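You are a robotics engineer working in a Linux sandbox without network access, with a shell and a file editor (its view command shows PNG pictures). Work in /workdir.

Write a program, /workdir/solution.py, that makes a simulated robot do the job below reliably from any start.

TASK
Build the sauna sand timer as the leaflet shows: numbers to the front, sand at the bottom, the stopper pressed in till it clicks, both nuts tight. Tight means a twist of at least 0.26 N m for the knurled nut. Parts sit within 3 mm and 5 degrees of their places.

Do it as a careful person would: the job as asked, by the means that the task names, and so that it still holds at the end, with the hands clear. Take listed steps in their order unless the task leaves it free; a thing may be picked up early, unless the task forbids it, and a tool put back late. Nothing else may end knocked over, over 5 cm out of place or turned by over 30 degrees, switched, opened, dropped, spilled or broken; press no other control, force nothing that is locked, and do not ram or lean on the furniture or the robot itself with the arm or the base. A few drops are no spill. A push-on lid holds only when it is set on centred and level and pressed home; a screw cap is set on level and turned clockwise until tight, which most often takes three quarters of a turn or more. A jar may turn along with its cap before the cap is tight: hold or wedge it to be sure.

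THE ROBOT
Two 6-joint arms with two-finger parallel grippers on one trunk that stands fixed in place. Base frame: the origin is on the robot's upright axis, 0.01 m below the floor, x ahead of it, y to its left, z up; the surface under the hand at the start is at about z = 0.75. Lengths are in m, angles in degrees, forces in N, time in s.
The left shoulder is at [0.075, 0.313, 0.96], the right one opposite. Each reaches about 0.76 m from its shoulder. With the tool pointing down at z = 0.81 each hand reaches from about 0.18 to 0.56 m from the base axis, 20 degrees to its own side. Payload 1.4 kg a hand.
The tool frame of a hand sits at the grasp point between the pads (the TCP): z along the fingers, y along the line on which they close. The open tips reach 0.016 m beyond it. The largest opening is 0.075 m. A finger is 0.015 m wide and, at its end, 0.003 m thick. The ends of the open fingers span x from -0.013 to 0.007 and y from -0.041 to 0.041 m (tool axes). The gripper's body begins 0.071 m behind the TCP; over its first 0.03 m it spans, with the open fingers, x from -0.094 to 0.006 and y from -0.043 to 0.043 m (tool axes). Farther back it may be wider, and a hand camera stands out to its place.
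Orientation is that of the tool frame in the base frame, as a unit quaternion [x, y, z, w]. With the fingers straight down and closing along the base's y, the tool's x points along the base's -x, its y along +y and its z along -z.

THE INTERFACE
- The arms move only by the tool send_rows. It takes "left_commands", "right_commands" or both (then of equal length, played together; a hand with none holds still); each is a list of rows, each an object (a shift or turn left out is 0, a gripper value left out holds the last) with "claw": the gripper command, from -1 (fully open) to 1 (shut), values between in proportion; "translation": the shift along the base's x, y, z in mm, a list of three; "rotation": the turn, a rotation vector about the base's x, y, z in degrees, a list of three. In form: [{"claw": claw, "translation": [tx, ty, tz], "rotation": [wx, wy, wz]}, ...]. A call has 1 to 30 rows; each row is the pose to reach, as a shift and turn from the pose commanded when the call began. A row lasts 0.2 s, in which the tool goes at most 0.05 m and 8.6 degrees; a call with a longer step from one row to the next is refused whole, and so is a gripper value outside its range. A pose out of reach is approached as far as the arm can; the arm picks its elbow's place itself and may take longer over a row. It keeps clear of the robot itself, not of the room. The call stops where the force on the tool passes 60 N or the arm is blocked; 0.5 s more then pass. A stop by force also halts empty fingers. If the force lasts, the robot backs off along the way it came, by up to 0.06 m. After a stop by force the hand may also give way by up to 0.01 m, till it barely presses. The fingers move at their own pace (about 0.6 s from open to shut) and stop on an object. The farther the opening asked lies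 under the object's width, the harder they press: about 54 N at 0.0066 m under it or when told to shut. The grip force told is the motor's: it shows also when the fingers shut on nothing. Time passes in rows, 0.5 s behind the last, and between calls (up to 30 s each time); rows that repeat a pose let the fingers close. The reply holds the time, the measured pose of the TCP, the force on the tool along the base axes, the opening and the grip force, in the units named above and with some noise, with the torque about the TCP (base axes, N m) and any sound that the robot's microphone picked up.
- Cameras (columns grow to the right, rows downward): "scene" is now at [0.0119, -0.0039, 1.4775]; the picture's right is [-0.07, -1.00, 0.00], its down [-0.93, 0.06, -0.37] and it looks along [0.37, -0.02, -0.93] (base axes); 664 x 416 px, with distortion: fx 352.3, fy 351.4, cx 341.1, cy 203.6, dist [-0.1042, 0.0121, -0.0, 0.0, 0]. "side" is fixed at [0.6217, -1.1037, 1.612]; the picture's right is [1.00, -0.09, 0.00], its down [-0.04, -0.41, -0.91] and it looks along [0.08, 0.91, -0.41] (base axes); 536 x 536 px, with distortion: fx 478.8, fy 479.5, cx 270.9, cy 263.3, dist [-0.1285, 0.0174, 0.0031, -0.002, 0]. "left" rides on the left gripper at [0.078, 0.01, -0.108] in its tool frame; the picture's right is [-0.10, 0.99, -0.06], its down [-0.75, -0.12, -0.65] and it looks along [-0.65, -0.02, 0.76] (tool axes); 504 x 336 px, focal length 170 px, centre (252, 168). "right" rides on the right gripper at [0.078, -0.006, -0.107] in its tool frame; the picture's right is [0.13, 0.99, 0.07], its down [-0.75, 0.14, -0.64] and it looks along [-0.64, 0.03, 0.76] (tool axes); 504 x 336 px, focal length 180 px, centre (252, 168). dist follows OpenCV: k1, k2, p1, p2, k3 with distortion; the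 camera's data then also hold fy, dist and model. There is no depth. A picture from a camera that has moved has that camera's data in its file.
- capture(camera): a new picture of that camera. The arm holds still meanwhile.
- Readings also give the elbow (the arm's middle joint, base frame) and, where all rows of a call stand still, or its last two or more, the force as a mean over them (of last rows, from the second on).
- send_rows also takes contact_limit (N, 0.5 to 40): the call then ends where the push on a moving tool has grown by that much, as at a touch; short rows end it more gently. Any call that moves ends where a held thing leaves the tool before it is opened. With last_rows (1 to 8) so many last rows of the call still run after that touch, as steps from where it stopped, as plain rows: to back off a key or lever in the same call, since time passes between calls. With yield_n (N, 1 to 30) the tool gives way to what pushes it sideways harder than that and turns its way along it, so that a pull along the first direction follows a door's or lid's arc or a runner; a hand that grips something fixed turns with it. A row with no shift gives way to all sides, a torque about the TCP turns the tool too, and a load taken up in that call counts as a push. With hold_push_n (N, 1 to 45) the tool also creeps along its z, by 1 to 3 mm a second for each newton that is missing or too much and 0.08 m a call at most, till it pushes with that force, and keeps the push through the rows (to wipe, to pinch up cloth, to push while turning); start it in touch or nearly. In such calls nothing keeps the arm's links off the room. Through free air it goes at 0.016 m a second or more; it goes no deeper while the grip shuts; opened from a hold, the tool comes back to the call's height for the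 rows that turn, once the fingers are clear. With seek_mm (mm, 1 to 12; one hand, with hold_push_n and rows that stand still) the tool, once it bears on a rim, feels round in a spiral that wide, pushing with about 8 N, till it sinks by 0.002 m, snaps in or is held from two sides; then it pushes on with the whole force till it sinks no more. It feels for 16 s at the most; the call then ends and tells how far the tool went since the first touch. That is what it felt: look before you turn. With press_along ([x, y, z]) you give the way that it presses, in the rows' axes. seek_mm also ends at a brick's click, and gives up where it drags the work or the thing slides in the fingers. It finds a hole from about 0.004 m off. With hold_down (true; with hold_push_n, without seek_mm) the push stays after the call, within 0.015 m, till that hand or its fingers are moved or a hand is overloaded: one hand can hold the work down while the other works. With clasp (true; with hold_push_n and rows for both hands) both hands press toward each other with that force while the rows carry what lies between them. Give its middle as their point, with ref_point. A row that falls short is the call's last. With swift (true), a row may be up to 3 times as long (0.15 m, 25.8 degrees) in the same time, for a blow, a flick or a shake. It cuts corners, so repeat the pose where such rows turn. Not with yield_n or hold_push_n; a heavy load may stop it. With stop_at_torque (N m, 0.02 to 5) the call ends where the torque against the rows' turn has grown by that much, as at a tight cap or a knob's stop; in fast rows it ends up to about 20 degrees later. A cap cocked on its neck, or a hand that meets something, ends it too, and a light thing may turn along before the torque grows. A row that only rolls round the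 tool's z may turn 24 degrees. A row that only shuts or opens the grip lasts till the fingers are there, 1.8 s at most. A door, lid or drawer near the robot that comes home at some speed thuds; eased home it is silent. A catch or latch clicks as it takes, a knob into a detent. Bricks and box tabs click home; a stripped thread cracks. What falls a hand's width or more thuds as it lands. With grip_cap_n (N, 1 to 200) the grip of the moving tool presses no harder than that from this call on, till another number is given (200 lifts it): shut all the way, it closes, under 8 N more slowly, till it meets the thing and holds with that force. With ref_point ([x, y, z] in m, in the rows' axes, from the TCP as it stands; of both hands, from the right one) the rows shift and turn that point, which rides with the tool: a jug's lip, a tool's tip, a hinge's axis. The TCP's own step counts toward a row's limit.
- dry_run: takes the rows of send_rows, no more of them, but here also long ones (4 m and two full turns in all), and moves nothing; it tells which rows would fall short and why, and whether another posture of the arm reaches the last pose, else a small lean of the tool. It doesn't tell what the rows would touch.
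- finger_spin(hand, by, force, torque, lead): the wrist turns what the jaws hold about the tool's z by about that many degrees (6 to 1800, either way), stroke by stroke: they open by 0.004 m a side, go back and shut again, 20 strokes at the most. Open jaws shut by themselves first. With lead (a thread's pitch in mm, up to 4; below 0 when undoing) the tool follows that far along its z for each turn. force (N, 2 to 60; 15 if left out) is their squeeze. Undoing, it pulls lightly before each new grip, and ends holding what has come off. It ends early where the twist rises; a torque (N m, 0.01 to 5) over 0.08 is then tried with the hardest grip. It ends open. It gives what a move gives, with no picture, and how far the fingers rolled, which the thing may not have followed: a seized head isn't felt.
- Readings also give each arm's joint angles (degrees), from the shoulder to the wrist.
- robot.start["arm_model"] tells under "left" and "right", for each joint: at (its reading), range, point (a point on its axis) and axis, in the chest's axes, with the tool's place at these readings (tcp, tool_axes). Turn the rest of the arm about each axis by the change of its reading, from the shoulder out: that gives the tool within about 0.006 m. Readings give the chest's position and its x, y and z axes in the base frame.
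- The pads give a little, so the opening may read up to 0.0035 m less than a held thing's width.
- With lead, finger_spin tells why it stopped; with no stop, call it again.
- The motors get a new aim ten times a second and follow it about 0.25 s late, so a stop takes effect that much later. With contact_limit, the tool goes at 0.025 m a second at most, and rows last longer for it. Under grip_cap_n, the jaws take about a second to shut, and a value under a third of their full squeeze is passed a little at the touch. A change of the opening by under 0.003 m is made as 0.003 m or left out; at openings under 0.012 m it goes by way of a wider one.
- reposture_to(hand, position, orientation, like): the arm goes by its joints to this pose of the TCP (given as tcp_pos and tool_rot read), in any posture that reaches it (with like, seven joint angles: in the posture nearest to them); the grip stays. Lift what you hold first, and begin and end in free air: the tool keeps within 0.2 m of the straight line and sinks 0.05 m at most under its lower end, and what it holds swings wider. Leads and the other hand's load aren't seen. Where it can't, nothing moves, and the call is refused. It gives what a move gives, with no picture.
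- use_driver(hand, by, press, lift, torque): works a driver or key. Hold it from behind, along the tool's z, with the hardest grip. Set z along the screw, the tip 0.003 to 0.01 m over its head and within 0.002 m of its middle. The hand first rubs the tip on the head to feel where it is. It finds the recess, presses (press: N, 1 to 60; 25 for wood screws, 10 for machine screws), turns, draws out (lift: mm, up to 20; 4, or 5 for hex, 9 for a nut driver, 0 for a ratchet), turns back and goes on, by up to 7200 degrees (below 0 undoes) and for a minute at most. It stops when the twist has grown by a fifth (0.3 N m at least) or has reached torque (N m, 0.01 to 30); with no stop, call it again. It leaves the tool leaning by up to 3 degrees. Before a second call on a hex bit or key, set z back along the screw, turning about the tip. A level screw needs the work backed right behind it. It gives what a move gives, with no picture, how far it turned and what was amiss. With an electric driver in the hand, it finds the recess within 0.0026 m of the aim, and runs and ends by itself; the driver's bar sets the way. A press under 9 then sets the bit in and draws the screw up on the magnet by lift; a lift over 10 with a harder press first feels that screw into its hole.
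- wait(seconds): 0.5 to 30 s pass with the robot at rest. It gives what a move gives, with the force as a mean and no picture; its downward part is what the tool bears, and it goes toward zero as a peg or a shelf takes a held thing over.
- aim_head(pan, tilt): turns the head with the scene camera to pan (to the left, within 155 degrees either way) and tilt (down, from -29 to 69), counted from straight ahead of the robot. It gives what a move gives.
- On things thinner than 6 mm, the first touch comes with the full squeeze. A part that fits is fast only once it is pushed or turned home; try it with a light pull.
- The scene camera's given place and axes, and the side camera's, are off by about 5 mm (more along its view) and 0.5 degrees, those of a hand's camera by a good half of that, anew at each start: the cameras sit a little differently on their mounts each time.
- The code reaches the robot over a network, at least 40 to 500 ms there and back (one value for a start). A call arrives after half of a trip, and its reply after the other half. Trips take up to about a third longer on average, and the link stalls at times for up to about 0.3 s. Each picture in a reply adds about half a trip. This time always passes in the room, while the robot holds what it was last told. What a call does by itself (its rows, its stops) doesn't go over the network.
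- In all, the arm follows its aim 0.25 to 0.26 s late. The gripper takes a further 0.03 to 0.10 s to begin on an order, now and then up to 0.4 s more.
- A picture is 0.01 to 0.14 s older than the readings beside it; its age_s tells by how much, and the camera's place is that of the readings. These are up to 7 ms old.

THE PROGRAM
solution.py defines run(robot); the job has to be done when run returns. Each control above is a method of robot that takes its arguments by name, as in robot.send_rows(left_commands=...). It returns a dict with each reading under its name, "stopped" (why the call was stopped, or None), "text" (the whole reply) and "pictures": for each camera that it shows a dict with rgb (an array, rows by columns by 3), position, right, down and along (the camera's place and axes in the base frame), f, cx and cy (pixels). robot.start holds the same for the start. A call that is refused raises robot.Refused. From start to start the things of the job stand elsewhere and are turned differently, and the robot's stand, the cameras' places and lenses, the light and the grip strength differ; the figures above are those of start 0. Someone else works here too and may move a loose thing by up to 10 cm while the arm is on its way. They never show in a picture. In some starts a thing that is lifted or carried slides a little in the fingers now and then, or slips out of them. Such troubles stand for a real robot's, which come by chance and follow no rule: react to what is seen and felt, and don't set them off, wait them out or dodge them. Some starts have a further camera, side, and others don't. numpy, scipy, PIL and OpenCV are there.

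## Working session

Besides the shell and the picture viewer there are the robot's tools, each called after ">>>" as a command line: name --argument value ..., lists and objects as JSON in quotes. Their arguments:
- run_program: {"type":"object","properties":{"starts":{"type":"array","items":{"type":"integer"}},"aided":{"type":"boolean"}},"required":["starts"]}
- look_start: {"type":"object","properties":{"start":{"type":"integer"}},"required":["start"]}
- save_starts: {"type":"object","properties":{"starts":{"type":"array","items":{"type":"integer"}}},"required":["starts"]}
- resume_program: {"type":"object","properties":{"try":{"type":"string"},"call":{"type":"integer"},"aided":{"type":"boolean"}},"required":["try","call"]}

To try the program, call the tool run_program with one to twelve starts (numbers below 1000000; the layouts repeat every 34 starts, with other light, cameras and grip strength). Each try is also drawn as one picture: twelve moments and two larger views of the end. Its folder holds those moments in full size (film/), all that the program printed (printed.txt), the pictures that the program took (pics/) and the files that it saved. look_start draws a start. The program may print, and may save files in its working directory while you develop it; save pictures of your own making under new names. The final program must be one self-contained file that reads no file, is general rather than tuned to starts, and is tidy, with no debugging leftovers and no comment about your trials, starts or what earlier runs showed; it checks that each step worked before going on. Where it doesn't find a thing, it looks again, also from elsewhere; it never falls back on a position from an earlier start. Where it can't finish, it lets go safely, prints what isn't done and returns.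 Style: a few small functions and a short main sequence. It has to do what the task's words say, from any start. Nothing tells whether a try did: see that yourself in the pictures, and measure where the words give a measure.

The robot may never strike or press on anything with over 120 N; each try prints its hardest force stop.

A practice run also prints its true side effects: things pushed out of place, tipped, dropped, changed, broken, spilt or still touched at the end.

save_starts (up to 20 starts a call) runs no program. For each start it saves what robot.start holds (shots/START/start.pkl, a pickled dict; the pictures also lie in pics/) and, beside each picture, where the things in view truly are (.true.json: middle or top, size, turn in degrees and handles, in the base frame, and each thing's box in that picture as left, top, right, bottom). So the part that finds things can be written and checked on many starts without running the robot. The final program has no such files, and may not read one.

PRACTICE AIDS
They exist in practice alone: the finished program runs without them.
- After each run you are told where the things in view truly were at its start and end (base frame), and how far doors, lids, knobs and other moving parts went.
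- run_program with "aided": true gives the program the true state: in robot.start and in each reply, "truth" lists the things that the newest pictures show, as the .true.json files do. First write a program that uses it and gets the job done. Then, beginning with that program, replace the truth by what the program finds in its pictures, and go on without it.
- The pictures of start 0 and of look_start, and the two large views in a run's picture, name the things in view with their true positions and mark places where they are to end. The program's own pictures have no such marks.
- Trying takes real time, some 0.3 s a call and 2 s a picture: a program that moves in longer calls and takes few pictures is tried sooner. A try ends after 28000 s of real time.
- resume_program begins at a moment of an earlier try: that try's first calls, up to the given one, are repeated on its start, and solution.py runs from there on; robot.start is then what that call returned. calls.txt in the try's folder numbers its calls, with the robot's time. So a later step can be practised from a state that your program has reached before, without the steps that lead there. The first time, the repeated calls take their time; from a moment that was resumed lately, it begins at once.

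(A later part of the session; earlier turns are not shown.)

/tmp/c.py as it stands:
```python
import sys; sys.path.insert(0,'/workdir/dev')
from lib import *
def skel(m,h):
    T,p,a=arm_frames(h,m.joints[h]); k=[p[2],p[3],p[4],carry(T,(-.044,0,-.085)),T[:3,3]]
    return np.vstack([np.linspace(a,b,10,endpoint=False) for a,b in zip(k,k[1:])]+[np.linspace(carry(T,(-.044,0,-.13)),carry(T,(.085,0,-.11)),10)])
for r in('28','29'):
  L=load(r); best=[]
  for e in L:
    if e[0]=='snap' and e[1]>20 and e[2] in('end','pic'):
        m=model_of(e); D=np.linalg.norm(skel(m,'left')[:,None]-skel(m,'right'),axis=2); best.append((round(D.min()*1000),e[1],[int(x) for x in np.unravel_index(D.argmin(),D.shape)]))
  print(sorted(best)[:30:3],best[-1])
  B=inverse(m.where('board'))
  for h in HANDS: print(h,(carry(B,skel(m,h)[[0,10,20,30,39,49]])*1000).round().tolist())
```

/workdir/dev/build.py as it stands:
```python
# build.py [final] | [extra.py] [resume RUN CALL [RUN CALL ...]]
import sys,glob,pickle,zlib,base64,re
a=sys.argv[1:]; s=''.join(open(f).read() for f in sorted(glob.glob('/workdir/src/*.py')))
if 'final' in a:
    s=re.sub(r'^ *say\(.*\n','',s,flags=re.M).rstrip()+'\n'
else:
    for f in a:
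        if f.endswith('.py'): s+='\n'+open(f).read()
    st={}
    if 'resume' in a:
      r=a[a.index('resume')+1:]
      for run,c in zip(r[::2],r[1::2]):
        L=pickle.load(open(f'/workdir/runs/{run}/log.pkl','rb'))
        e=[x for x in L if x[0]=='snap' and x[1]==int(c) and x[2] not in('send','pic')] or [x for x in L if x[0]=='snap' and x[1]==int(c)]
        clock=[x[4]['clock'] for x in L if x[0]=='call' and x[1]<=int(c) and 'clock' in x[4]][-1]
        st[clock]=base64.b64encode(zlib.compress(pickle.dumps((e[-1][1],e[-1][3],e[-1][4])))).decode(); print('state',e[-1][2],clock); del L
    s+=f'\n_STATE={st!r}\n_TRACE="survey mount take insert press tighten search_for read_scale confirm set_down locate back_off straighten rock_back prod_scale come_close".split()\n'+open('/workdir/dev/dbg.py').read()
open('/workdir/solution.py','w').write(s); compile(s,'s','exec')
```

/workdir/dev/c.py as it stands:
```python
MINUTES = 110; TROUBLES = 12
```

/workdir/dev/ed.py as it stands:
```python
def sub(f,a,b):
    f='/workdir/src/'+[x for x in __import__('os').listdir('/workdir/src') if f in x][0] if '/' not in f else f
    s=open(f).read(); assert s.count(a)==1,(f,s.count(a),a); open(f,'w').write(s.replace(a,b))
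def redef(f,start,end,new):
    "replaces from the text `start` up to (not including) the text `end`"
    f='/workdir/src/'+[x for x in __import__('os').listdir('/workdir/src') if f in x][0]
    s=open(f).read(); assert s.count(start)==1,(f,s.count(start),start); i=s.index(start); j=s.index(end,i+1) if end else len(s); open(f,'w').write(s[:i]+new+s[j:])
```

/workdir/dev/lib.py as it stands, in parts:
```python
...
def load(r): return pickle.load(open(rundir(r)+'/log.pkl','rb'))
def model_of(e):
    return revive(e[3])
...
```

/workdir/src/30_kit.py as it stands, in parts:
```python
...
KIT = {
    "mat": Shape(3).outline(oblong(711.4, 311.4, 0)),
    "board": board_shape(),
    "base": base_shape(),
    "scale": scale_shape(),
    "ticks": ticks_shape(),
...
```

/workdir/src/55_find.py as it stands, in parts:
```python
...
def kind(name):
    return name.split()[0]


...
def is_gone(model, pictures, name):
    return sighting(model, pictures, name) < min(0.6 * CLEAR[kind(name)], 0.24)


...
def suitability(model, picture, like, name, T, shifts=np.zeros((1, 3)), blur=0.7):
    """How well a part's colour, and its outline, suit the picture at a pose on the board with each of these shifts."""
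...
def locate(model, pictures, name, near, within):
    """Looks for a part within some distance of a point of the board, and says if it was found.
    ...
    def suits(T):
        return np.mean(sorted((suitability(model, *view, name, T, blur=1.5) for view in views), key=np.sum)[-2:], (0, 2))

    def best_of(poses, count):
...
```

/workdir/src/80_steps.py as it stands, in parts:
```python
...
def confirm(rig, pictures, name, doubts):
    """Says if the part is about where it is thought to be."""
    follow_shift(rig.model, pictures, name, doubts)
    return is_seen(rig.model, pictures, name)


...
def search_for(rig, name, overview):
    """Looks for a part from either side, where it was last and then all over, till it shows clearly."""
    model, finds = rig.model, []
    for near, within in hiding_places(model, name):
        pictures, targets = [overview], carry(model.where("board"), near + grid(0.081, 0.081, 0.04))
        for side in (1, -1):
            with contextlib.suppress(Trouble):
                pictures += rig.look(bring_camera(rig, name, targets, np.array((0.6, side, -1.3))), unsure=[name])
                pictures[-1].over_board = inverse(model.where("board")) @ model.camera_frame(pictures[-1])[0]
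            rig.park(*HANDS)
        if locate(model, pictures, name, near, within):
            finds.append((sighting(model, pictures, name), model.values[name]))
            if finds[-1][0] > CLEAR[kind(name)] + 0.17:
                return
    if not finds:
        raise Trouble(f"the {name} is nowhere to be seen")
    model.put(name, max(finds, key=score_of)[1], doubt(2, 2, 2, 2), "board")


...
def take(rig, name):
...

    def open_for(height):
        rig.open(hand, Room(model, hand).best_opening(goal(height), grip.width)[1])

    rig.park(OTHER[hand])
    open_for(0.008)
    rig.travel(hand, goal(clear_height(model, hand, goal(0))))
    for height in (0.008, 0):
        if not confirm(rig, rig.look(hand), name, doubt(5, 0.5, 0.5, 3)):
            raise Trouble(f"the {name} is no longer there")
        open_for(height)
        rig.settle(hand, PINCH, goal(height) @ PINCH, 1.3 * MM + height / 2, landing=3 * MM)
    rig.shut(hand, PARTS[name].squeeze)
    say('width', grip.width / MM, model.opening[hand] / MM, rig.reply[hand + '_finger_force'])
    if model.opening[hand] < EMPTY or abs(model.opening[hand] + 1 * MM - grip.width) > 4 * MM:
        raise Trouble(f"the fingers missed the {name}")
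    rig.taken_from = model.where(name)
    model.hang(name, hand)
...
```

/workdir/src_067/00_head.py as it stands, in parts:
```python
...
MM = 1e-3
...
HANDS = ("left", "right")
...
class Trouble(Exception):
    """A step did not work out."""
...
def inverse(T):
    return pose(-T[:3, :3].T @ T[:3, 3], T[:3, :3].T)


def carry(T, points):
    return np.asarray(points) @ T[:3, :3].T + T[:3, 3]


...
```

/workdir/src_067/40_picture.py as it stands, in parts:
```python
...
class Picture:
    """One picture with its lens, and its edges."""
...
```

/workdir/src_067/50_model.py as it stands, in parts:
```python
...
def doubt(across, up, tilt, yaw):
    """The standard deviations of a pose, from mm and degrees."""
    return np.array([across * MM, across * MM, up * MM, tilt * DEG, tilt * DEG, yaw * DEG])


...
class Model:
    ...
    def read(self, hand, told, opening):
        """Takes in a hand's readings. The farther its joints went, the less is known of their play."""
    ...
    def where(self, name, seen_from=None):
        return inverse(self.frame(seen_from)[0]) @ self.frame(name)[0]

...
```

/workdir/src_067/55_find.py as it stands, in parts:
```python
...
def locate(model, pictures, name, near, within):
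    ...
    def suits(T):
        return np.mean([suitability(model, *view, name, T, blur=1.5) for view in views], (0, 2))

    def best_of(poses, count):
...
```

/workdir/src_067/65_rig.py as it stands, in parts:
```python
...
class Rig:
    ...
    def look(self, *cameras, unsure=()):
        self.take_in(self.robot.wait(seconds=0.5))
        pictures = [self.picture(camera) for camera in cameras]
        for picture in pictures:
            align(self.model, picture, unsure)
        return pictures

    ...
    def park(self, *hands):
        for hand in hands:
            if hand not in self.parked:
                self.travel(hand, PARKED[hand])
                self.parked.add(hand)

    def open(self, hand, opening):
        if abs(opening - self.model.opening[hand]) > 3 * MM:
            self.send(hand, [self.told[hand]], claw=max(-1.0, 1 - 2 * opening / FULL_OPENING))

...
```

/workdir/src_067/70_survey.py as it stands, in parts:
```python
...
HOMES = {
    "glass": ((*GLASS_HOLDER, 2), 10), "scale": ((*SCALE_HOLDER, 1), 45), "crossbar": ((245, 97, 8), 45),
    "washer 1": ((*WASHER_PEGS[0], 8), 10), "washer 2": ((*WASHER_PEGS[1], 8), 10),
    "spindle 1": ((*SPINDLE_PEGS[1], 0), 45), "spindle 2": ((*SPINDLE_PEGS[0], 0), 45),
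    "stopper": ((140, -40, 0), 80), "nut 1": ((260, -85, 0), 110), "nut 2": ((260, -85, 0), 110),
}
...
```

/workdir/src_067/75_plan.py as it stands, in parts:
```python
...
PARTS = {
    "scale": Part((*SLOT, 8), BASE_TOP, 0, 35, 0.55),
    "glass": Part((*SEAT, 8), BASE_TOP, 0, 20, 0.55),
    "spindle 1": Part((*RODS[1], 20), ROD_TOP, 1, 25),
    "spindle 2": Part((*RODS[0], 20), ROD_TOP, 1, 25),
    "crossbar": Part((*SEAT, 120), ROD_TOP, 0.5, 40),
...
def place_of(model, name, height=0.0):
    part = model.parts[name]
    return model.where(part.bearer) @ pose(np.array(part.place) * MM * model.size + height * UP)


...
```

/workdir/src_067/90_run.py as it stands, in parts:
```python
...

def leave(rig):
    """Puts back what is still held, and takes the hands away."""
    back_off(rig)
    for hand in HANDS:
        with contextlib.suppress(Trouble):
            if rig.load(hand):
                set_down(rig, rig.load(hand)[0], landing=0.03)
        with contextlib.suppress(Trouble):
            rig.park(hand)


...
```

View /workdir/pics/b.png

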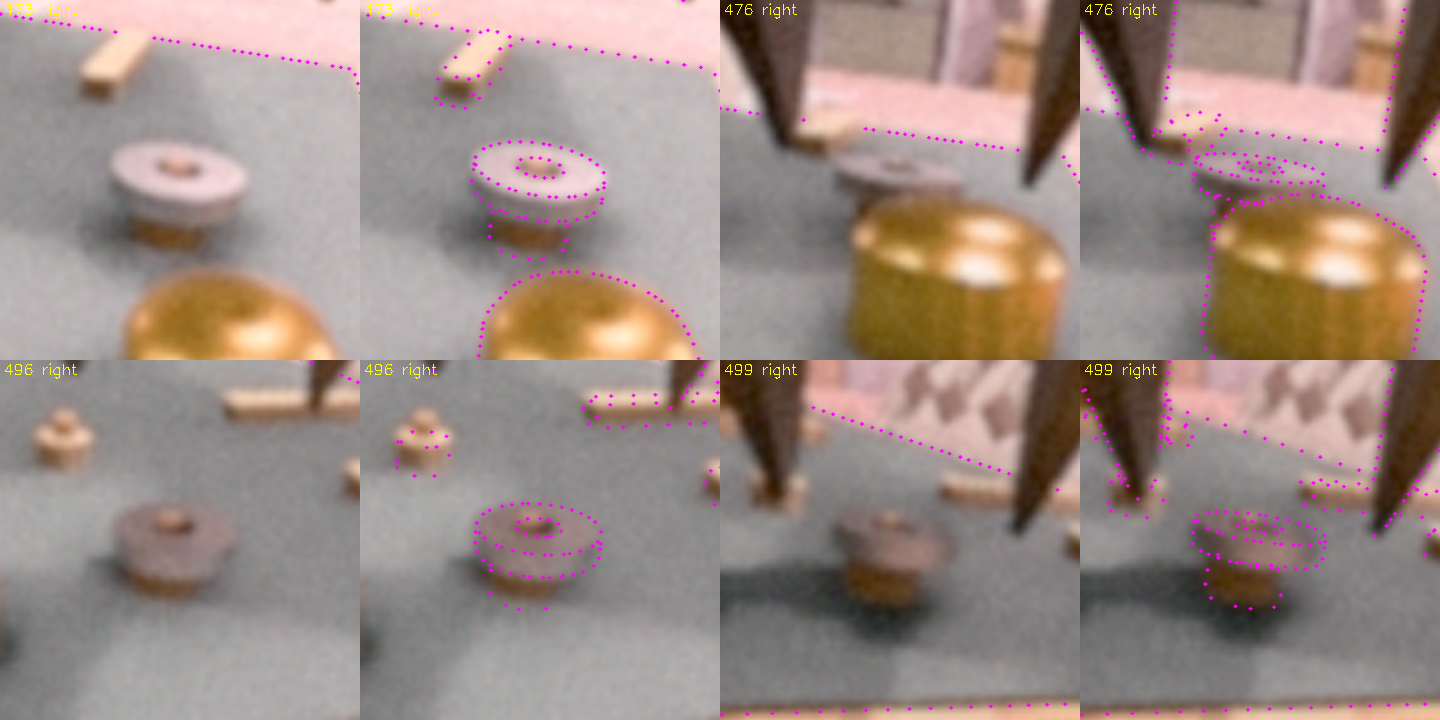

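```bash
cd /workdir/dev; export OMP_NUM_THREADS=1 OPENBLAS_NUM_THREADS=1; cat > /tmp/e.py <<'E'
from ed import *
sub('steps','''        if not confirm(rig, rig.look(hand), name, doubt(5, 0.5, 0.5, 3)):
            raise Trouble(f"the {name} is no longer there")''','''        pictures, shows_well = rig.look(hand), height and kind(name) != "washer"
        if not confirm(rig, pictures, name, doubt(5, 0.5, 0.5, 3)) and (shows_well or is_gone(model, pictures, name)):
            raise Trouble(f"the {name} is no longer there")''')
E
PYTHONPATH=. python /tmp/e.py; cd ../runs; for r in 067_*; do echo -n "${r#067_start} "; awk '/> insert nut 1/{f=1} /> tighten/{f=0} f' $r/log.txt | grep "covered\|tap\|placed\|view\|SHIFT" | cut -d' ' -f2- | awk '/^tap/{n++; next} {printf "%s; ", substr($0,1,62)} END{print n, "taps"}'; done; cd ../dev; V=1 python t_loc2.py 24 | cut -c1-110
```

```text
212 covered (-0.9 -1.2 0.9) (-0.1 0.5 2.5) (-0.1 -0.8 -0.6) 14.0; placed True (56.1 -2.9 145.2) (-0.0 -0.1) base (-0.0 31.7 0.0); 1 taps
228 covered (0.4 -2.1 0.3) (-0.5 0.4 3.5) (-0.1 -0.8 -0.6) 14.1; placed True (56.1 -2.8 145.3) (0.1 0.1) base (0.4 32.2 0.0); 1 taps
229 covered (1.0 -2.3 0.7) (-0.4 0.1 2.3) (0.1 -0.8 -0.6) 14.0; placed True (56.0 -3.0 144.7) (0.0 -0.3) base (0.5 31.6 -0.0); 1 taps
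230 covered (1.8 -1.7 0.7) (0.7 0.1 2.3) (0.1 -0.8 -0.6) 14.1; placed True (56.2 -2.8 144.9) (0.1 -0.0) base (-0.5 30.7 -0.0); 1 taps
235 covered (-0.2 -2.0 -0.7) (0.4 0.7 1.9) (0.2 -0.9 -0.4) 14.3; placed True (56.1 -3.5 144.2) (0.0 -0.2) base (0.2 32.1 0.0); 1 taps
238 covered (-0.3 -2.4 1.0) (-1.2 0.0 2.9) (0.0 -0.7 -0.7) 14.0; placed True (56.1 -3.1 146.0) (0.1 0.1) base (0.5 33.4 0.0); 1 taps
239 covered (1.7 -2.3 0.4) (0.1 -0.5 2.5) (0.3 -0.8 -0.6) 14.3; placed True (56.0 -3.4 145.2) (-0.0 -0.4) base (-1.1 34.5 -0.0; 1 taps
240 covered (0.5 -1.1 1.1) (0.2 0.3 2.1) (0.1 -0.7 -0.7) 14.2; placed True (56.2 -3.2 144.9) (0.1 -0.0) base (0.0 32.3 0.0); 1 taps
241  taps
242 covered (1.3 -1.3 1.4) (-1.4 0.1 2.3) (0.1 -0.8 -0.6) 14.0; placed True (56.0 -3.0 144.9) (0.0 -0.3) base (0.1 30.5 0.0); 1 taps
243 covered (0.8 -2.4 0.4) (1.1 -0.8 2.8) (0.3 -0.8 -0.6) 14.0; placed True (56.1 -2.9 144.6) (0.1 -0.1) base (0.1 32.1 0.0); 1 taps
244 covered (1.3 -1.5 -0.1) (-0.6 0.3 2.7) (0.1 -0.8 -0.6) 14.3; placed True (56.0 -2.9 144.8) (0.0 -0.2) base (-0.4 31.1 0.0); 1 taps
  trial glass 0.06 0.18 [0.33, 0.15] [-220.1, 88.48, 11.21] [-0.51, -0.86, -0.02]
  trial glass 0.06 0.13 [0.36, 0.16] [-214.88, 89.62, 14.07] [-0.45, -0.89, 0.01]
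  trial glass 0.06 0.12 [0.37, 0.15] [-204.0, 85.96, 15.66] [-0.24, -0.97, 0.01]
  trial glass 0.06 0.28 [0.32, 0.16] [-242.1, 124.72, 14.05] [-1.0, -0.02, 0.01]
  trial glass 0.06 0.28 [0.32, 0.16] [-242.1, 124.72, 14.05] [-1.0, -0.02, 0.01]
  trial glass 0.06 0.12 [0.37, 0.15] [-203.73, 85.88, 15.2] [-0.23, -0.97, 0.01]
  trial glass 0 0.28 [0.34, 0.24] [-189.48, 159.75, 10.14] [0.08, 0.98, -0.2]
  trial glass 0 0.17 [0.38, 0.13] [-190.03, 76.63, 31.5] [-0.09, -0.99, 0.13]
  trial glass 0 0.28 [0.34, 0.25] [-189.49, 159.87, 9.96] [0.08, 0.98, -0.2]
  trial glass 0 0.18 [0.37, 0.15] [-217.87, 89.81, 13.96] [-0.61, -0.77, -0.18]
  trial glass 0 0.24 [0.38, 0.16] [-226.16, 110.42, 34.64] [-1.0, -0.1, 0.02]
  trial glass 0 0.24 [0.38, 0.16] [-226.16, 110.42, 34.64] [-1.0, -0.1, 0.02]
  trial glass 0 0.12 [0.1, 0.04] [-194.51, 59.09, 57.91] [-0.07, -0.12, 0.99]
24 050_53 gla WRONG 61 t90/108 s0.28 c0.22 9s
```

```bash
cd /workdir/dev; export OMP_NUM_THREADS=1 OPENBLAS_NUM_THREADS=1; cat > /tmp/e.py <<'E'
from ed import *
sub('find','''        return np.mean(sorted((suitability(model, *view, name, T, blur=1.5) for view in views), key=np.sum)[-2:], (0, 2))
''','''        return np.mean([suitability(model, *view, name, T, blur=1.5) for view in views], (0, 2))
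''')
E
PYTHONPATH=. python /tmp/e.py; python t_loc2.py 24 83 84 3 17 41 61 40; cat > t_x.py <<'E'
from lib import *
np.set_printoptions(precision=1,suppress=True)
for r in sorted(glob.glob('/workdir/runs/06[47]_*')):
    r=r.split('/')[-1]
    if 'is built' not in open(f'/workdir/runs/{r}/printed.txt').read(): continue
    L=load(r); m=model_of(L[-1]); print(r[1:3],r[9:],*['%.1f/%.1f'%(np.linalg.norm(T[:2,3])/MM,T[2,3]/MM) for T in (inverse(place_of(m,n))@m.where(n) for n in PARTS)][:6],'|',*['%.1f'%((m.where(n)-place_of(m,n))[2,3]/MM) for n in list(PARTS)[6:]])
E
python t_x.py; grep -h "wound.*True" ../runs/067*/log.txt | awk '{printf "%s:%s(%s) ",$3,$5,$6}'
```

```text
24 050_53 gla WRONG 59 t89/108 s0.24 c0.32 9s | 83 067_241 spi ok 7 t90/90 s0.53 c0.15 6s | 84 067_241 spi WRONG 259 t90/90 s0.40 c0.23 6s | 3 046_49 spi ok 11 t90/90 s0.85 c0.14 3s | 17 050_50 nut WRONG 195 t90/0 s0.53 c0.10 4s | 41 055_114 sca ok 14 t89/90 s0.57 c0.15 17s | 61 062_206 cro ok 6 t11/12 s0.82 c0.33 5s | 40 055_114 sca ok 9 t90/90 s0.49 c0.18 15s
64 204 0.3/-0.1 0.4/-0.1 0.5/0.2 0.6/0.1 0.3/0.2 0.5/-0.3 | 0.3 0.5 0.4 0.2
64 227 1.2/0.1 0.3/-0.3 0.0/0.2 0.4/0.4 0.7/0.2 0.5/-0.3 | 0.2 0.4 0.4 0.6
64 228 0.4/-0.0 0.8/-0.2 0.2/-0.0 0.6/-0.5 0.6/0.2 0.6/0.0 | 0.3 2.1 0.2 6.5
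64 231 0.1/0.0 0.4/-0.1 0.5/-0.1 0.6/0.1 0.3/-0.1 0.5/-0.3 | 0.1 0.2 0.1 0.1
64 233 0.5/0.4 0.4/-0.0 0.3/0.2 0.3/0.4 0.2/0.2 0.1/-0.2 | 0.4 0.1 0.3 0.4
64 234 0.1/-0.1 0.3/-0.2 0.5/0.1 0.7/0.3 0.2/0.0 0.3/-0.1 | 0.3 0.4 0.1 0.3
64 236 0.5/-0.1 0.2/0.1 0.6/-0.1 0.2/0.1 0.6/-0.0 0.6/-0.6 | -0.1 -0.1 0.1 0.4
64 237 0.6/-0.1 0.6/-0.1 0.3/0.1 0.5/0.2 0.5/0.0 0.7/-0.3 | 0.1 0.1 0.2 0.1
67 212 0.3/0.0 0.5/-0.2 0.5/-0.0 0.6/0.2 0.3/-0.1 0.2/-0.6 | -0.1 0.2 0.2 -0.0
67 228 0.5/0.0 0.4/-0.2 0.7/0.1 0.4/0.1 0.7/-0.0 0.7/-0.5 | 0.1 0.2 0.3 0.5
67 229 0.4/0.1 0.5/-0.2 0.0/-0.0 0.4/0.2 0.3/0.0 0.3/-0.6 | -0.1 0.1 0.4 0.3
67 230 0.5/-0.1 0.7/0.1 0.4/0.0 0.3/0.2 0.5/0.1 0.7/-0.4 | 0.1 0.4 0.5 0.2
67 235 0.4/0.0 0.2/-0.0 0.6/0.1 0.6/0.1 0.6/0.1 0.7/-0.4 | 0.3 0.2 0.2 0.3
67 238 0.6/-0.1 0.1/-0.0 0.5/0.1 0.1/0.2 0.3/0.1 0.2/-0.3 | 0.3 0.3 0.2 0.2
67 239 0.6/0.1 0.4/-0.1 0.1/0.1 0.3/-0.2 0.2/-0.1 0.3/-0.5 | -0.0 -0.0 0.2 0.1
67 240 0.3/-0.1 0.8/0.1 0.5/-0.2 0.6/-0.5 0.4/-0.3 0.5/-0.4 | -0.1 -0.0 0.2 -0.1
67 242 0.4/-0.0 0.6/0.0 0.6/0.2 0.5/0.2 0.3/0.2 0.7/-0.6 | 0.4 0.4 0.6 0.2
67 243 0.1/0.1 0.5/0.1 0.2/0.2 0.5/0.3 0.2/0.2 0.1/-0.2 | 0.3 0.4 0.5 0.5
67 244 0.6/0.1 0.4/-0.0 0.7/-0.1 0.5/-0.1 0.4/-0.1 0.5/-0.5 | -0.0 -0.0 0.1 0.4
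18:0.74(0.07) 10:0.47(0.03) 17:0.47(0.04) 10:0.55(0.05) 17:0.55(0.05) 16:0.5(0.05) 14:0.49(0.05) 9:0.57(0.03) 13:0.41(0.05) 16:0.42(0.07) 18:0.33(0.05) 15:0.38(0.04) 16:0.44(0.06) 17:0.51(0.07) 9:0.5(0.04) 10:0.7(0.05) 17:0.5(0.06) 13:0.43(0.06) 16:0.45(0.07) 14:0.41(0.06) 17:0.59(0.05) 18:0.47(0.07) 
```

```bash
cd /workdir/dev; export OMP_NUM_THREADS=1 OPENBLAS_NUM_THREADS=1; cat > /tmp/e.py <<'E'
from ed import *
sub('find','''        return np.mean([suitability(model, *view, name, T, blur=1.5) for view in views], (0, 2))
''','''        scores = sorted((suitability(model, *view, name, T, blur=1.5) for view in views), key=np.sum)
        return np.mean(scores[-2:], (0, 2))
''')
sub('run','''def leave(rig):''','''def parts_astray(rig):
    """Takes the hands away for a last look, and gives the parts that are off their places."""
    model = rig.model
    rig.park(*HANDS)
    rig.look("scene")
    return [name for name in PARTS
            if np.linalg.norm(carry(model.where(name) - place_of(model, name), KIT[name].middle)) > 3 * MM]


def leave(rig):''')
sub('run','''        rig.park(*HANDS)
        print("The sand timer is built.")''','''        astray = parts_astray(rig)
        print(f"Not in place: {', '.join(astray)}." if astray else "The sand timer is built.")''')
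E
PYTHONPATH=. python /tmp/e.py; cat > t_x.py <<'E'
from lib import *
import lib
lib.say=lambda *a:0
# the first look round, replayed: how far each part is from where the logged run later had it
for r in sorted(glob.glob('/workdir/runs/06[47]_*')):
    r=r.split('/')[-1]; L=load(r); i=next(i for i,e in enumerate(L) if e[0]=='snap' and e[2].startswith('locate')); m=model_of(L[i])
    e=[e for e in L[:i] if e[0]=='call' and e[2]=='capture'][-1]; p=Picture('scene',e[4]['pictures']['scene'])
    ref=model_of(next(e for e in L if e[0]=='snap' and e[2].startswith('take'))); out=[]
    for n,(home,w) in HOMES.items():
        ok=locate(m,[p],n,np.array(home)*MM*m.size,w*MM)
        out.append('%.0f'%(min(np.linalg.norm((m.values[n]/m.size-ref.values[o]/ref.size)[:2,3]) for o in PARTS if kind(o)==kind(n))/MM) if ok else '-')
    print(r[9:],*out,end=' | ')
E
time python t_x.py; python build.py c.py
```

```text
204 0 1 2 2 2 1 1 2 2 2 | 212 0 1 2 1 1 1 1 0 1 0 | 227 1 0 1 2 1 1 1 0 1 1 | 228 0 2 1 2 1 1 1 1 0 1 | 229 1 2 1 1 1 0 1 0 1 7 | 230 1 1 0 1 1 3 1 0 1 0 | 231 - 1 2 1 1 2 1 0 1 1 | 233 1 - 0 2 1 1 1 0 0 1 | 234 1 1 1 1 1 1 4 0 1 1 | 235 0 1 1 4 4 3 3 3 2 3 | 236 1 2 4 2 2 3 2 2 1 1 | 237 3 9 1 1 1 2 3 1 2 1 | 212 1 1 2 1 1 1 1 0 1 1 | 228 0 1 2 1 1 1 1 0 0 0 | 229 2 2 1 1 1 1 1 1 0 7 | 230 1 2 0 2 1 2 1 1 1 0 | 235 2 1 1 1 1 1 1 0 1 0 | 238 1 1 1 1 1 1 1 1 1 1 | 239 1 2 1 2 2 2 2 1 9 1 | 240 1 2 0 1 1 0 3 0 1 2 | 241 1 2 1 1 1 2 4 1 0 1 | 242 1 1 1 2 2 3 2 2 2 2 | 243 2 7 1 2 2 2 1 1 0 2 | 244 2 3 1 2 3 1 1 1 2 1 | real	0m51.083s
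user	0m50.042s
sys	0m0.944s
```

```bash
cd /workdir/runs; grep -m10 "< locate" 064_start231/log.txt 064_start233/log.txt | grep False
```

```text
064_start231/log.txt:[4] < locate glass False
064_start233/log.txt:[4] < locate scale False
```

>>> run_program --starts '[241,245,246,247,248,249,250,251,252,253,254,255]' --aided true

```text
start 241: the program ran to its end; ended at 1243 s after 406 calls; force stops 0; side effects: none; picture: runs/068_start241/film.png
truly, at the start (base frame, m): minute scale middle [0.596, 0.372, 0.811], turned 86.0 degrees; sand glass middle [0.591, 0.27, 0.815], turned 57.0 degrees; spindle middle [0.476, 0.381, 0.806], turned 88.0 degrees; spindle middle [0.443, 0.274, 0.806], turned 76.0 degrees; timer crossbar middle [0.566, -0.107, 0.774], turned -57.0 degrees; timer washer middle [0.483, -0.122, 0.769], turned 92.0 degrees; timer washer middle [0.479, -0.189, 0.769], turned 62.0 degrees; rubber stopper middle [0.456, -0.002, 0.77], turned -92.0 degrees; knurled nut middle [0.414, -0.134, 0.768], turned -28.0 degrees; knurled nut middle [0.397, -0.17, 0.768], turned 163.0 degrees
truly, at the end (base frame, m): minute scale middle [0.48, 0.277, 0.783], turned -98.0 degrees; sand glass middle [0.591, 0.27, 0.815], turned 57.0 degrees; spindle middle [0.477, 0.381, 0.806], turned 88.0 degrees; spindle middle [0.445, 0.216, 0.769], turned -173.0 degrees; timer crossbar middle [0.566, -0.107, 0.774], turned -57.0 degrees; timer washer middle [0.483, -0.122, 0.769], turned 92.0 degrees; timer washer middle [0.479, -0.189, 0.769], turned 62.0 degrees; rubber stopper middle [0.456, -0.002, 0.77], turned -92.0 degrees; knurled nut middle [0.414, -0.134, 0.768], turned -28.0 degrees; knurled nut middle [0.397, -0.17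, 0.768], turned 163.0 degrees
Scale: the scale did not stay standing.
Scale: the scale did not stay standing.
Scale: the scale is no longer there.
Scale: no hand can take the scale to its place.
Scale: no hand can take the scale to its place.
Scale: the scale is no longer there.
Scale: the scale is no longer there.
Scale: the scale is no longer there.
Stopped: too much went wrong with the scale. Not done: scale, glass, spindle 1, spindle 2, crossbar, stopper, washer 1, washer 2, nut 1, nut 2

start 245: the program ran to its end; ended at 1784 s after 924 calls; force stops 0; side effects: none; picture: runs/068_start245/film.png
truly, at the start (base frame, m): minute scale middle [0.572, 0.265, 0.805], turned 88.0 degrees; sand glass middle [0.605, 0.154, 0.812], turned 78.0 degrees; spindle middle [0.46, 0.256, 0.802], turned 98.0 degrees; spindle middle [0.455, 0.14, 0.802], turned 142.0 degrees; timer crossbar middle [0.649, -0.25, 0.769], turned -39.0 degrees; timer washer middle [0.552, -0.263, 0.764], turned -77.0 degrees; timer washer middle [0.559, -0.33, 0.764], turned 108.0 degrees; rubber stopper middle [0.486, -0.201, 0.766], turned 95.0 degrees; knurled nut middle [0.472, -0.259, 0.763], turned -162.0 degrees; knurled nut middle [0.489, -0.349, 0.763], turned 177.0 degrees
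truly, at the end (base frame, m): minute scale middle [0.584, -0.029, 0.813], turned -86.0 degrees; sand glass middle [0.563, -0.032, 0.818], turned 88.0 degrees; spindle middle [0.559, 0.023, 0.822], turned 77.0 degrees; spindle middle [0.567, -0.084, 0.822], turned 82.0 degrees; timer crossbar middle [0.563, -0.03, 0.876], turned 94.0 degrees; timer washer middle [0.567, -0.085, 0.885], turned -74.0 degrees; timer washer middle [0.559, 0.022, 0.885], turned 151.0 degrees; rubber stopper middle [0.563, -0.03, 0.886], turned 97.0 degrees; knurled nut middle [0.559, 0.022, 0.896], turned 106.0 degrees; knurled nut middle [0.567, -0.085, 0.896], turned 96.0 degrees
The sand timer is built.

start 246: the program ran to its end; ended at 1653 s after 771 calls; force stops 0; side effects: none; picture: runs/068_start246/film.png
truly, at the start (base frame, m): minute scale middle [0.53, 0.314, 0.809], turned 88.0 degrees; sand glass middle [0.526, 0.209, 0.814], turned -85.0 degrees; spindle middle [0.371, 0.3, 0.805], turned 34.0 degrees; spindle middle [0.401, 0.192, 0.805], turned -75.0 degrees; timer crossbar middle [0.506, -0.207, 0.771], turned 107.0 degrees; timer washer middle [0.428, -0.199, 0.767], turned 97.0 degrees; timer washer middle [0.427, -0.265, 0.767], turned 113.0 degrees; rubber stopper middle [0.406, -0.086, 0.768], turned -97.0 degrees; knurled nut middle [0.367, -0.179, 0.765], turned 13.0 degrees; knurled nut middle [0.327, -0.246, 0.765], turned -67.0 degrees; sand timer kit board middle [0.435, 0.03, 0.765], turned -92.0 degrees; timer base middle [0.466, 0.029, 0.827], turned -92.0 degrees; timer leaflet middle [0.741, 0.139, 0.878], turned -101.0 degrees
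truly, at the end (base frame, m): minute scale middle [0.485, 0.029, 0.815], turned -92.0 degrees; sand glass middle [0.464, 0.03, 0.82], turned -98.0 degrees; spindle middle [0.466, 0.083, 0.824], turned -9.0 degrees; spindle middle [0.462, -0.023, 0.824], turned -113.0 degrees; timer crossbar middle [0.464, 0.03, 0.878], turned -93.0 degrees; timer washer middle [0.462, -0.024, 0.887], turned 108.0 degrees; timer washer middle [0.465, 0.083, 0.887], turned -164.0 degrees; rubber stopper middle [0.464, 0.03, 0.888], turned -97.0 degrees; knurled nut middle [0.466, 0.083, 0.898], turned -173.0 degrees; knurled nut middle [0.462, -0.024, 0.898], turned 66.0 degrees
Washer 2: stopped in row 9 (right hand): the held thing left the tool; the commanded pose is now the measured one.
The sand timer is built.

start 247: the program ran to its end; ended at 1868 s after 925 calls; force stops 0; side effects: none; picture: runs/068_start247/film.png
truly, at the start (base frame, m): minute scale middle [0.556, 0.349, 0.812], turned 99.0 degrees; sand glass middle [0.572, 0.246, 0.816], turned -147.0 degrees; spindle middle [0.412, 0.338, 0.807], turned 20.0 degrees; spindle middle [0.443, 0.21, 0.807], turned -105.0 degrees; timer crossbar middle [0.649, -0.185, 0.774], turned -101.0 degrees; timer washer middle [0.552, -0.171, 0.769], turned -74.0 degrees; timer washer middle [0.564, -0.236, 0.769], turned -86.0 degrees; rubber stopper middle [0.507, -0.102, 0.77], turned 179.0 degrees; knurled nut middle [0.475, -0.154, 0.768], turned -72.0 degrees; knurled nut middle [0.473, -0.254, 0.768], turned -176.0 degrees
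truly, at the end (base frame, m): minute scale middle [0.566, 0.062, 0.817], turned -81.0 degrees; sand glass middle [0.546, 0.059, 0.822], turned -137.0 degrees; spindle middle [0.537, 0.111, 0.826], turned 3.0 degrees; spindle middle [0.554, 0.006, 0.826], turned -102.0 degrees; timer crossbar middle [0.546, 0.058, 0.88], turned -81.0 degrees; timer washer middle [0.553, 0.006, 0.888], turned -53.0 degrees; timer washer middle [0.537, 0.111, 0.888], turned -55.0 degrees; rubber stopper middle [0.546, 0.058, 0.89], turned -158.0 degrees; knurled nut middle [0.553, 0.006, 0.899], turned -25.0 degrees; knurled nut middle [0.537, 0.111, 0.899], turned -104.0 degrees
The sand timer is built.

start 248: the program ran to its end; ended at 2049 s after 893 calls; force stops 0; side effects: none; picture: runs/068_start248/film.png
truly, at the start (base frame, m): minute scale middle [0.573, 0.303, 0.808], turned 86.0 degrees; sand glass middle [0.564, 0.196, 0.813], turned 68.0 degrees; spindle middle [0.425, 0.277, 0.803], turned -21.0 degrees; spindle middle [0.423, 0.228, 0.803], turned -151.0 degrees; timer crossbar middle [0.539, -0.246, 0.769], turned 122.0 degrees; timer washer middle [0.446, -0.215, 0.764], turned -73.0 degrees; timer washer middle [0.441, -0.285, 0.764], turned 71.0 degrees; rubber stopper middle [0.396, -0.142, 0.766], turned 118.0 degrees; knurled nut middle [0.346, -0.204, 0.763], turned -3.0 degrees; knurled nut middle [0.35, -0.27, 0.763], turned 121.0 degrees; sand timer kit board middle [0.463, 0.017, 0.763], turned -94.0 degrees; timer base middle [0.495, 0.015, 0.826], turned -94.0 degrees
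truly, at the end (base frame, m): minute scale middle [0.515, 0.013, 0.814], turned -95.0 degrees; sand glass middle [0.493, 0.015, 0.819], turned 65.0 degrees; spindle middle [0.497, 0.069, 0.823], turned 166.0 degrees; spindle middle [0.489, -0.04, 0.823], turned -178.0 degrees; timer crossbar middle [0.493, 0.015, 0.878], turned -95.0 degrees; timer washer middle [0.488, -0.04, 0.887], turned -64.0 degrees; timer washer middle [0.497, 0.069, 0.887], turned 125.0 degrees; rubber stopper middle [0.493, 0.015, 0.889], turned 134.0 degrees; knurled nut middle [0.497, 0.069, 0.898], turned -7.0 degrees; knurled nut middle [0.488, -0.04, 0.898], turned 113.0 degrees
Scale: the scale did not stay standing.
Nut 2: the left hand is held back.
The sand timer is built.

start 249: the program ran to its end; ended at 1718 s after 837 calls; force stops 0; side effects: none; picture: runs/068_start249/film.png
truly, at the start (base frame, m): minute scale middle [0.536, 0.281, 0.81], turned 87.0 degrees; sand glass middle [0.53, 0.176, 0.815], turned -151.0 degrees; spindle middle [0.387, 0.28, 0.805], turned 169.0 degrees; spindle middle [0.419, 0.166, 0.805], turned 9.0 degrees; timer crossbar middle [0.502, -0.228, 0.771], turned -105.0 degrees; timer washer middle [0.422, -0.23, 0.767], turned -121.0 degrees; timer washer middle [0.418, -0.298, 0.767], turned 95.0 degrees; rubber stopper middle [0.375, -0.151, 0.768], turned -167.0 degrees; knurled nut middle [0.339, -0.238, 0.766], turned -57.0 degrees; knurled nut middle [0.343, -0.309, 0.766], turned -68.0 degrees; timer base middle [0.465, -0.003, 0.827], turned -93.0 degrees; sand timer kit board middle [0.433, -0.001, 0.766], turned -93.0 degrees
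truly, at the end (base frame, m): minute scale middle [0.484, -0.004, 0.816], turned -93.0 degrees; sand glass middle [0.462, -0.003, 0.82], turned -135.0 degrees; spindle middle [0.466, 0.051, 0.824], turned 141.0 degrees; spindle middle [0.459, -0.056, 0.824], turned -25.0 degrees; timer crossbar middle [0.463, -0.002, 0.879], turned -93.0 degrees; timer washer middle [0.459, -0.056, 0.887], turned -95.0 degrees; timer washer middle [0.465, 0.051, 0.887], turned 127.0 degrees; rubber stopper middle [0.463, -0.002, 0.889], turned -153.0 degrees; knurled nut middle [0.465, 0.051, 0.898], turned -35.0 degrees; knurled nut middle [0.459, -0.056, 0.898], turned 40.0 degrees
Nut 2: stopped in row 9 (right hand): the held thing left the tool; the commanded pose is now the measured one.
Nut 2: stopped in row 10 (left hand): the held thing left the tool; the commanded pose is now the measured one.
The sand timer is built.

start 250: the program ran to its end; ended at 1051 s after 467 calls; force stops 0; side effects: none; picture: runs/068_start250/film.png
truly, at the start (base frame, m): minute scale middle [0.554, 0.362, 0.811], turned 99.0 degrees; sand glass middle [0.571, 0.255, 0.816], turned 73.0 degrees; spindle middle [0.399, 0.344, 0.806], turned -130.0 degrees; spindle middle [0.438, 0.215, 0.806], turned -127.0 degrees; timer crossbar middle [0.634, -0.139, 0.772], turned 102.0 degrees; timer washer middle [0.552, -0.175, 0.768], turned 118.0 degrees; timer washer middle [0.563, -0.243, 0.768], turned 99.0 degrees; rubber stopper middle [0.516, -0.108, 0.769], turned -38.0 degrees; knurled nut middle [0.458, -0.16, 0.766], turned -44.0 degrees; knurled nut middle [0.469, -0.244, 0.766], turned -160.0 degrees
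truly, at the end (base frame, m): minute scale middle [0.573, 0.067, 0.817], turned -80.0 degrees; sand glass middle [0.545, 0.062, 0.822], turned 77.0 degrees; spindle middle [0.536, 0.117, 0.826], turned -151.0 degrees; spindle middle [0.555, 0.008, 0.826], turned -158.0 degrees; timer crossbar middle [0.65, -0.136, 0.772], turned 104.0 degrees; timer washer middle [0.556, -0.175, 0.768], turned 119.0 degrees; timer washer middle [0.567, -0.242, 0.768], turned 99.0 degrees; rubber stopper middle [0.519, -0.108, 0.769], turned -38.0 degrees; knurled nut middle [0.462, -0.16, 0.766], turned -43.0 degrees; knurled nut middle [0.473, -0.244, 0.766], turned -159.0 degrees
Crossbar: the fingers missed the crossbar.
Crossbar: the fingers missed the crossbar.
Crossbar: the fingers missed the crossbar.
Crossbar: the right hand is held back.
Crossbar: the fingers missed the crossbar.
Crossbar: the fingers missed the crossbar.
Crossbar: no hand can take the crossbar to its place.
Crossbar: no hand can take the crossbar to its place.
Stopped: too much went wrong with the crossbar. Not done: crossbar, stopper, washer 1, washer 2, nut 1, nut 2, scale

start 251: the program ran to its end; ended at 1494 s after 684 calls; force stops 0; side effects: none; picture: runs/068_start251/film.png
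truly, at the start (base frame, m): minute scale middle [0.419, 0.431, 0.812], turned 105.0 degrees; sand glass middle [0.445, 0.327, 0.817], turned 48.0 degrees; spindle middle [0.291, 0.361, 0.807], turned 111.0 degrees; spindle middle [0.303, 0.314, 0.807], turned -12.0 degrees; timer crossbar middle [0.564, -0.065, 0.773], turned -31.0 degrees; timer washer middle [0.465, -0.101, 0.769], turned -88.0 degrees; timer washer middle [0.482, -0.165, 0.769], turned 105.0 degrees; rubber stopper middle [0.411, -0.029, 0.77], turned 50.0 degrees; knurled nut middle [0.388, -0.098, 0.768], turned 83.0 degrees; knurled nut middle [0.392, -0.211, 0.768], turned -77.0 degrees; timer base middle [0.438, 0.134, 0.83], turned -75.0 degrees; sand timer kit board middle [0.406, 0.126, 0.768], turned -75.0 degrees; timer leaflet middle [0.696, 0.172, 0.88], turned -76.0 degrees
truly, at the end (base frame, m): minute scale middle [0.457, 0.139, 0.818], turned -76.0 degrees; sand glass middle [0.435, 0.133, 0.823], turned 46.0 degrees; spindle middle [0.422, 0.187, 0.827], turned 36.0 degrees; spindle middle [0.448, 0.081, 0.827], turned -100.0 degrees; timer crossbar middle [0.435, 0.134, 0.882], turned -76.0 degrees; timer washer middle [0.448, 0.081, 0.891], turned -78.0 degrees; timer washer middle [0.422, 0.186, 0.891], turned 135.0 degrees; rubber stopper middle [0.435, 0.134, 0.893], turned 78.0 degrees; knurled nut middle [0.421, 0.187, 0.902], turned -50.0 degrees; knurled nut middle [0.448, 0.081, 0.902], turned 130.0 degrees
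The sand timer is built.

start 252: the program ran to its end; ended at 1967 s after 983 calls; force stops 0; side effects: none; picture: runs/068_start252/film.png
truly, at the start (base frame, m): minute scale middle [0.56, 0.23, 0.799], turned 97.0 degrees; sand glass middle [0.572, 0.127, 0.803], turned 10.0 degrees; spindle middle [0.447, 0.191, 0.794], turned 175.0 degrees; spindle middle [0.459, 0.108, 0.794], turned 69.0 degrees; timer crossbar middle [0.628, -0.262, 0.761], turned 68.0 degrees; timer washer middle [0.537, -0.285, 0.757], turned 92.0 degrees; timer washer middle [0.543, -0.348, 0.757], turned 84.0 degrees; rubber stopper middle [0.471, -0.162, 0.758], turned -17.0 degrees; knurled nut middle [0.464, -0.277, 0.755], turned 69.0 degrees; knurled nut middle [0.46, -0.369, 0.755], turned -79.0 degrees
truly, at the end (base frame, m): minute scale middle [0.558, -0.054, 0.804], turned -83.0 degrees; sand glass middle [0.537, -0.056, 0.809], turned 15.0 degrees; spindle middle [0.531, -0.004, 0.813], turned 167.0 degrees; spindle middle [0.543, -0.109, 0.813], turned 44.0 degrees; timer crossbar middle [0.537, -0.056, 0.866], turned 96.0 degrees; timer washer middle [0.543, -0.109, 0.875], turned 97.0 degrees; timer washer middle [0.53, -0.004, 0.875], turned 115.0 degrees; rubber stopper middle [0.537, -0.056, 0.876], turned -11.0 degrees; knurled nut middle [0.531, -0.004, 0.885], turned -93.0 degrees; knurled nut middle [0.543, -0.109, 0.885], turned 89.0 degrees
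The sand timer is built.

start 253: the program ran to its end; ended at 1484 s after 706 calls; force stops 0; side effects: none; picture: runs/068_start253/film.png
truly, at the start (base frame, m): minute scale middle [0.476, 0.395, 0.8], turned 98.0 degrees; sand glass middle [0.489, 0.292, 0.805], turned -171.0 degrees; spindle middle [0.336, 0.387, 0.795], turned 5.0 degrees; spindle middle [0.339, 0.259, 0.795], turned 177.0 degrees; timer crossbar middle [0.56, -0.116, 0.762], turned 131.0 degrees; timer washer middle [0.459, -0.122, 0.758], turned -82.0 degrees; timer washer middle [0.467, -0.187, 0.758], turned -110.0 degrees; rubber stopper middle [0.427, -0.063, 0.759], turned -12.0 degrees; knurled nut middle [0.396, -0.143, 0.757], turned 31.0 degrees; knurled nut middle [0.405, -0.198, 0.757], turned 126.0 degrees; timer base middle [0.46, 0.107, 0.817], turned -82.0 degrees; sand timer kit board middle [0.429, 0.103, 0.757], turned -82.0 degrees
truly, at the end (base frame, m): minute scale middle [0.478, 0.11, 0.806], turned -83.0 degrees; sand glass middle [0.457, 0.107, 0.81], turned -162.0 degrees; spindle middle [0.45, 0.159, 0.814], turned -53.0 degrees; spindle middle [0.464, 0.054, 0.814], turned 158.0 degrees; timer crossbar middle [0.457, 0.108, 0.868], turned 97.0 degrees; timer washer middle [0.45, 0.159, 0.877], turned -69.0 degrees; rubber stopper middle [0.457, 0.108, 0.878], turned 6.0 degrees; knurled nut middle [0.45, 0.159, 0.887], turned -35.0 degrees; knurled nut middle [0.463, 0.054, 0.887], turned 49.0 degrees
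Spindle 1: the left hand has no clear way.
The sand timer is built.

start 254: the program ran to its end; ended at 1820 s after 862 calls; force stops 0; side effects: none; picture: runs/068_start254/film.png
truly, at the start (base frame, m): minute scale middle [0.579, 0.16, 0.798], turned 77.0 degrees; sand glass middle [0.552, 0.054, 0.803], turned -47.0 degrees; spindle middle [0.458, 0.165, 0.793], turned 65.0 degrees; spindle middle [0.421, 0.11, 0.793], turned 15.0 degrees; timer crossbar middle [0.452, -0.375, 0.758], turned 50.0 degrees; timer washer middle [0.368, -0.338, 0.754], turned 63.0 degrees; timer washer middle [0.351, -0.405, 0.754], turned 85.0 degrees; rubber stopper middle [0.33, -0.218, 0.755], turned -19.0 degrees; knurled nut middle [0.265, -0.314, 0.752], turned -122.0 degrees; knurled nut middle [0.325, -0.35, 0.752], turned -100.0 degrees; timer base middle [0.454, -0.116, 0.816], turned -103.0 degrees; sand timer kit board middle [0.422, -0.108, 0.752], turned -103.0 degrees; timer leaflet middle [0.715, -0.264, 0.864], turned -104.0 degrees
truly, at the end (base frame, m): minute scale middle [0.473, -0.12, 0.804], turned -103.0 degrees; sand glass middle [0.452, -0.115, 0.809], turned -49.0 degrees; spindle middle [0.465, -0.061, 0.813], turned 42.0 degrees; spindle middle [0.438, -0.169, 0.813], turned -13.0 degrees; timer crossbar middle [0.452, -0.114, 0.869], turned 76.0 degrees; timer washer middle [0.438, -0.168, 0.878], turned 103.0 degrees; timer washer middle [0.464, -0.061, 0.878], turned 131.0 degrees; rubber stopper middle [0.452, -0.114, 0.88], turned -21.0 degrees; knurled nut middle [0.438, -0.168, 0.889], turned -87.0 degrees; knurled nut middle [0.464, -0.061, 0.889], turned -74.0 degrees
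The sand timer is built.

start 255: the program ran to its end; ended at 1872 s after 932 calls; force stops 0; side effects: none; picture: runs/068_start255/film.png
truly, at the start (base frame, m): minute scale middle [0.654, 0.212, 0.794], turned 76.0 degrees; sand glass middle [0.628, 0.113, 0.799], turned 76.0 degrees; spindle middle [0.524, 0.252, 0.79], turned -174.0 degrees; spindle middle [0.487, 0.151, 0.79], turned -74.0 degrees; timer crossbar middle [0.539, -0.271, 0.757], turned 109.0 degrees; timer washer middle [0.45, -0.255, 0.753], turned -97.0 degrees; timer washer middle [0.434, -0.317, 0.753], turned 82.0 degrees; rubber stopper middle [0.422, -0.123, 0.754], turned 171.0 degrees; knurled nut middle [0.396, -0.234, 0.751], turned 96.0 degrees; knurled nut middle [0.338, -0.281, 0.751], turned 10.0 degrees; timer base middle [0.534, -0.046, 0.811], turned -104.0 degrees; sand timer kit board middle [0.504, -0.038, 0.752], turned -104.0 degrees
truly, at the end (base frame, m): minute scale middle [0.552, -0.05, 0.8], turned -104.0 degrees; sand glass middle [0.532, -0.044, 0.804], turned 56.0 degrees; spindle middle [0.544, 0.006, 0.808], turned 159.0 degrees; spindle middle [0.518, -0.095, 0.808], turned -96.0 degrees; timer crossbar middle [0.531, -0.045, 0.861], turned 75.0 degrees; timer washer middle [0.518, -0.094, 0.87], turned -97.0 degrees; timer washer middle [0.544, 0.006, 0.87], turned 120.0 degrees; rubber stopper middle [0.531, -0.045, 0.871], turned 180.0 degrees; knurled nut middle [0.518, -0.095, 0.88], turned 128.0 degrees; knurled nut middle [0.544, 0.006, 0.88], turned 81.0 degrees
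Nut 2: the right hand has no clear way.
The sand timer is built.
```

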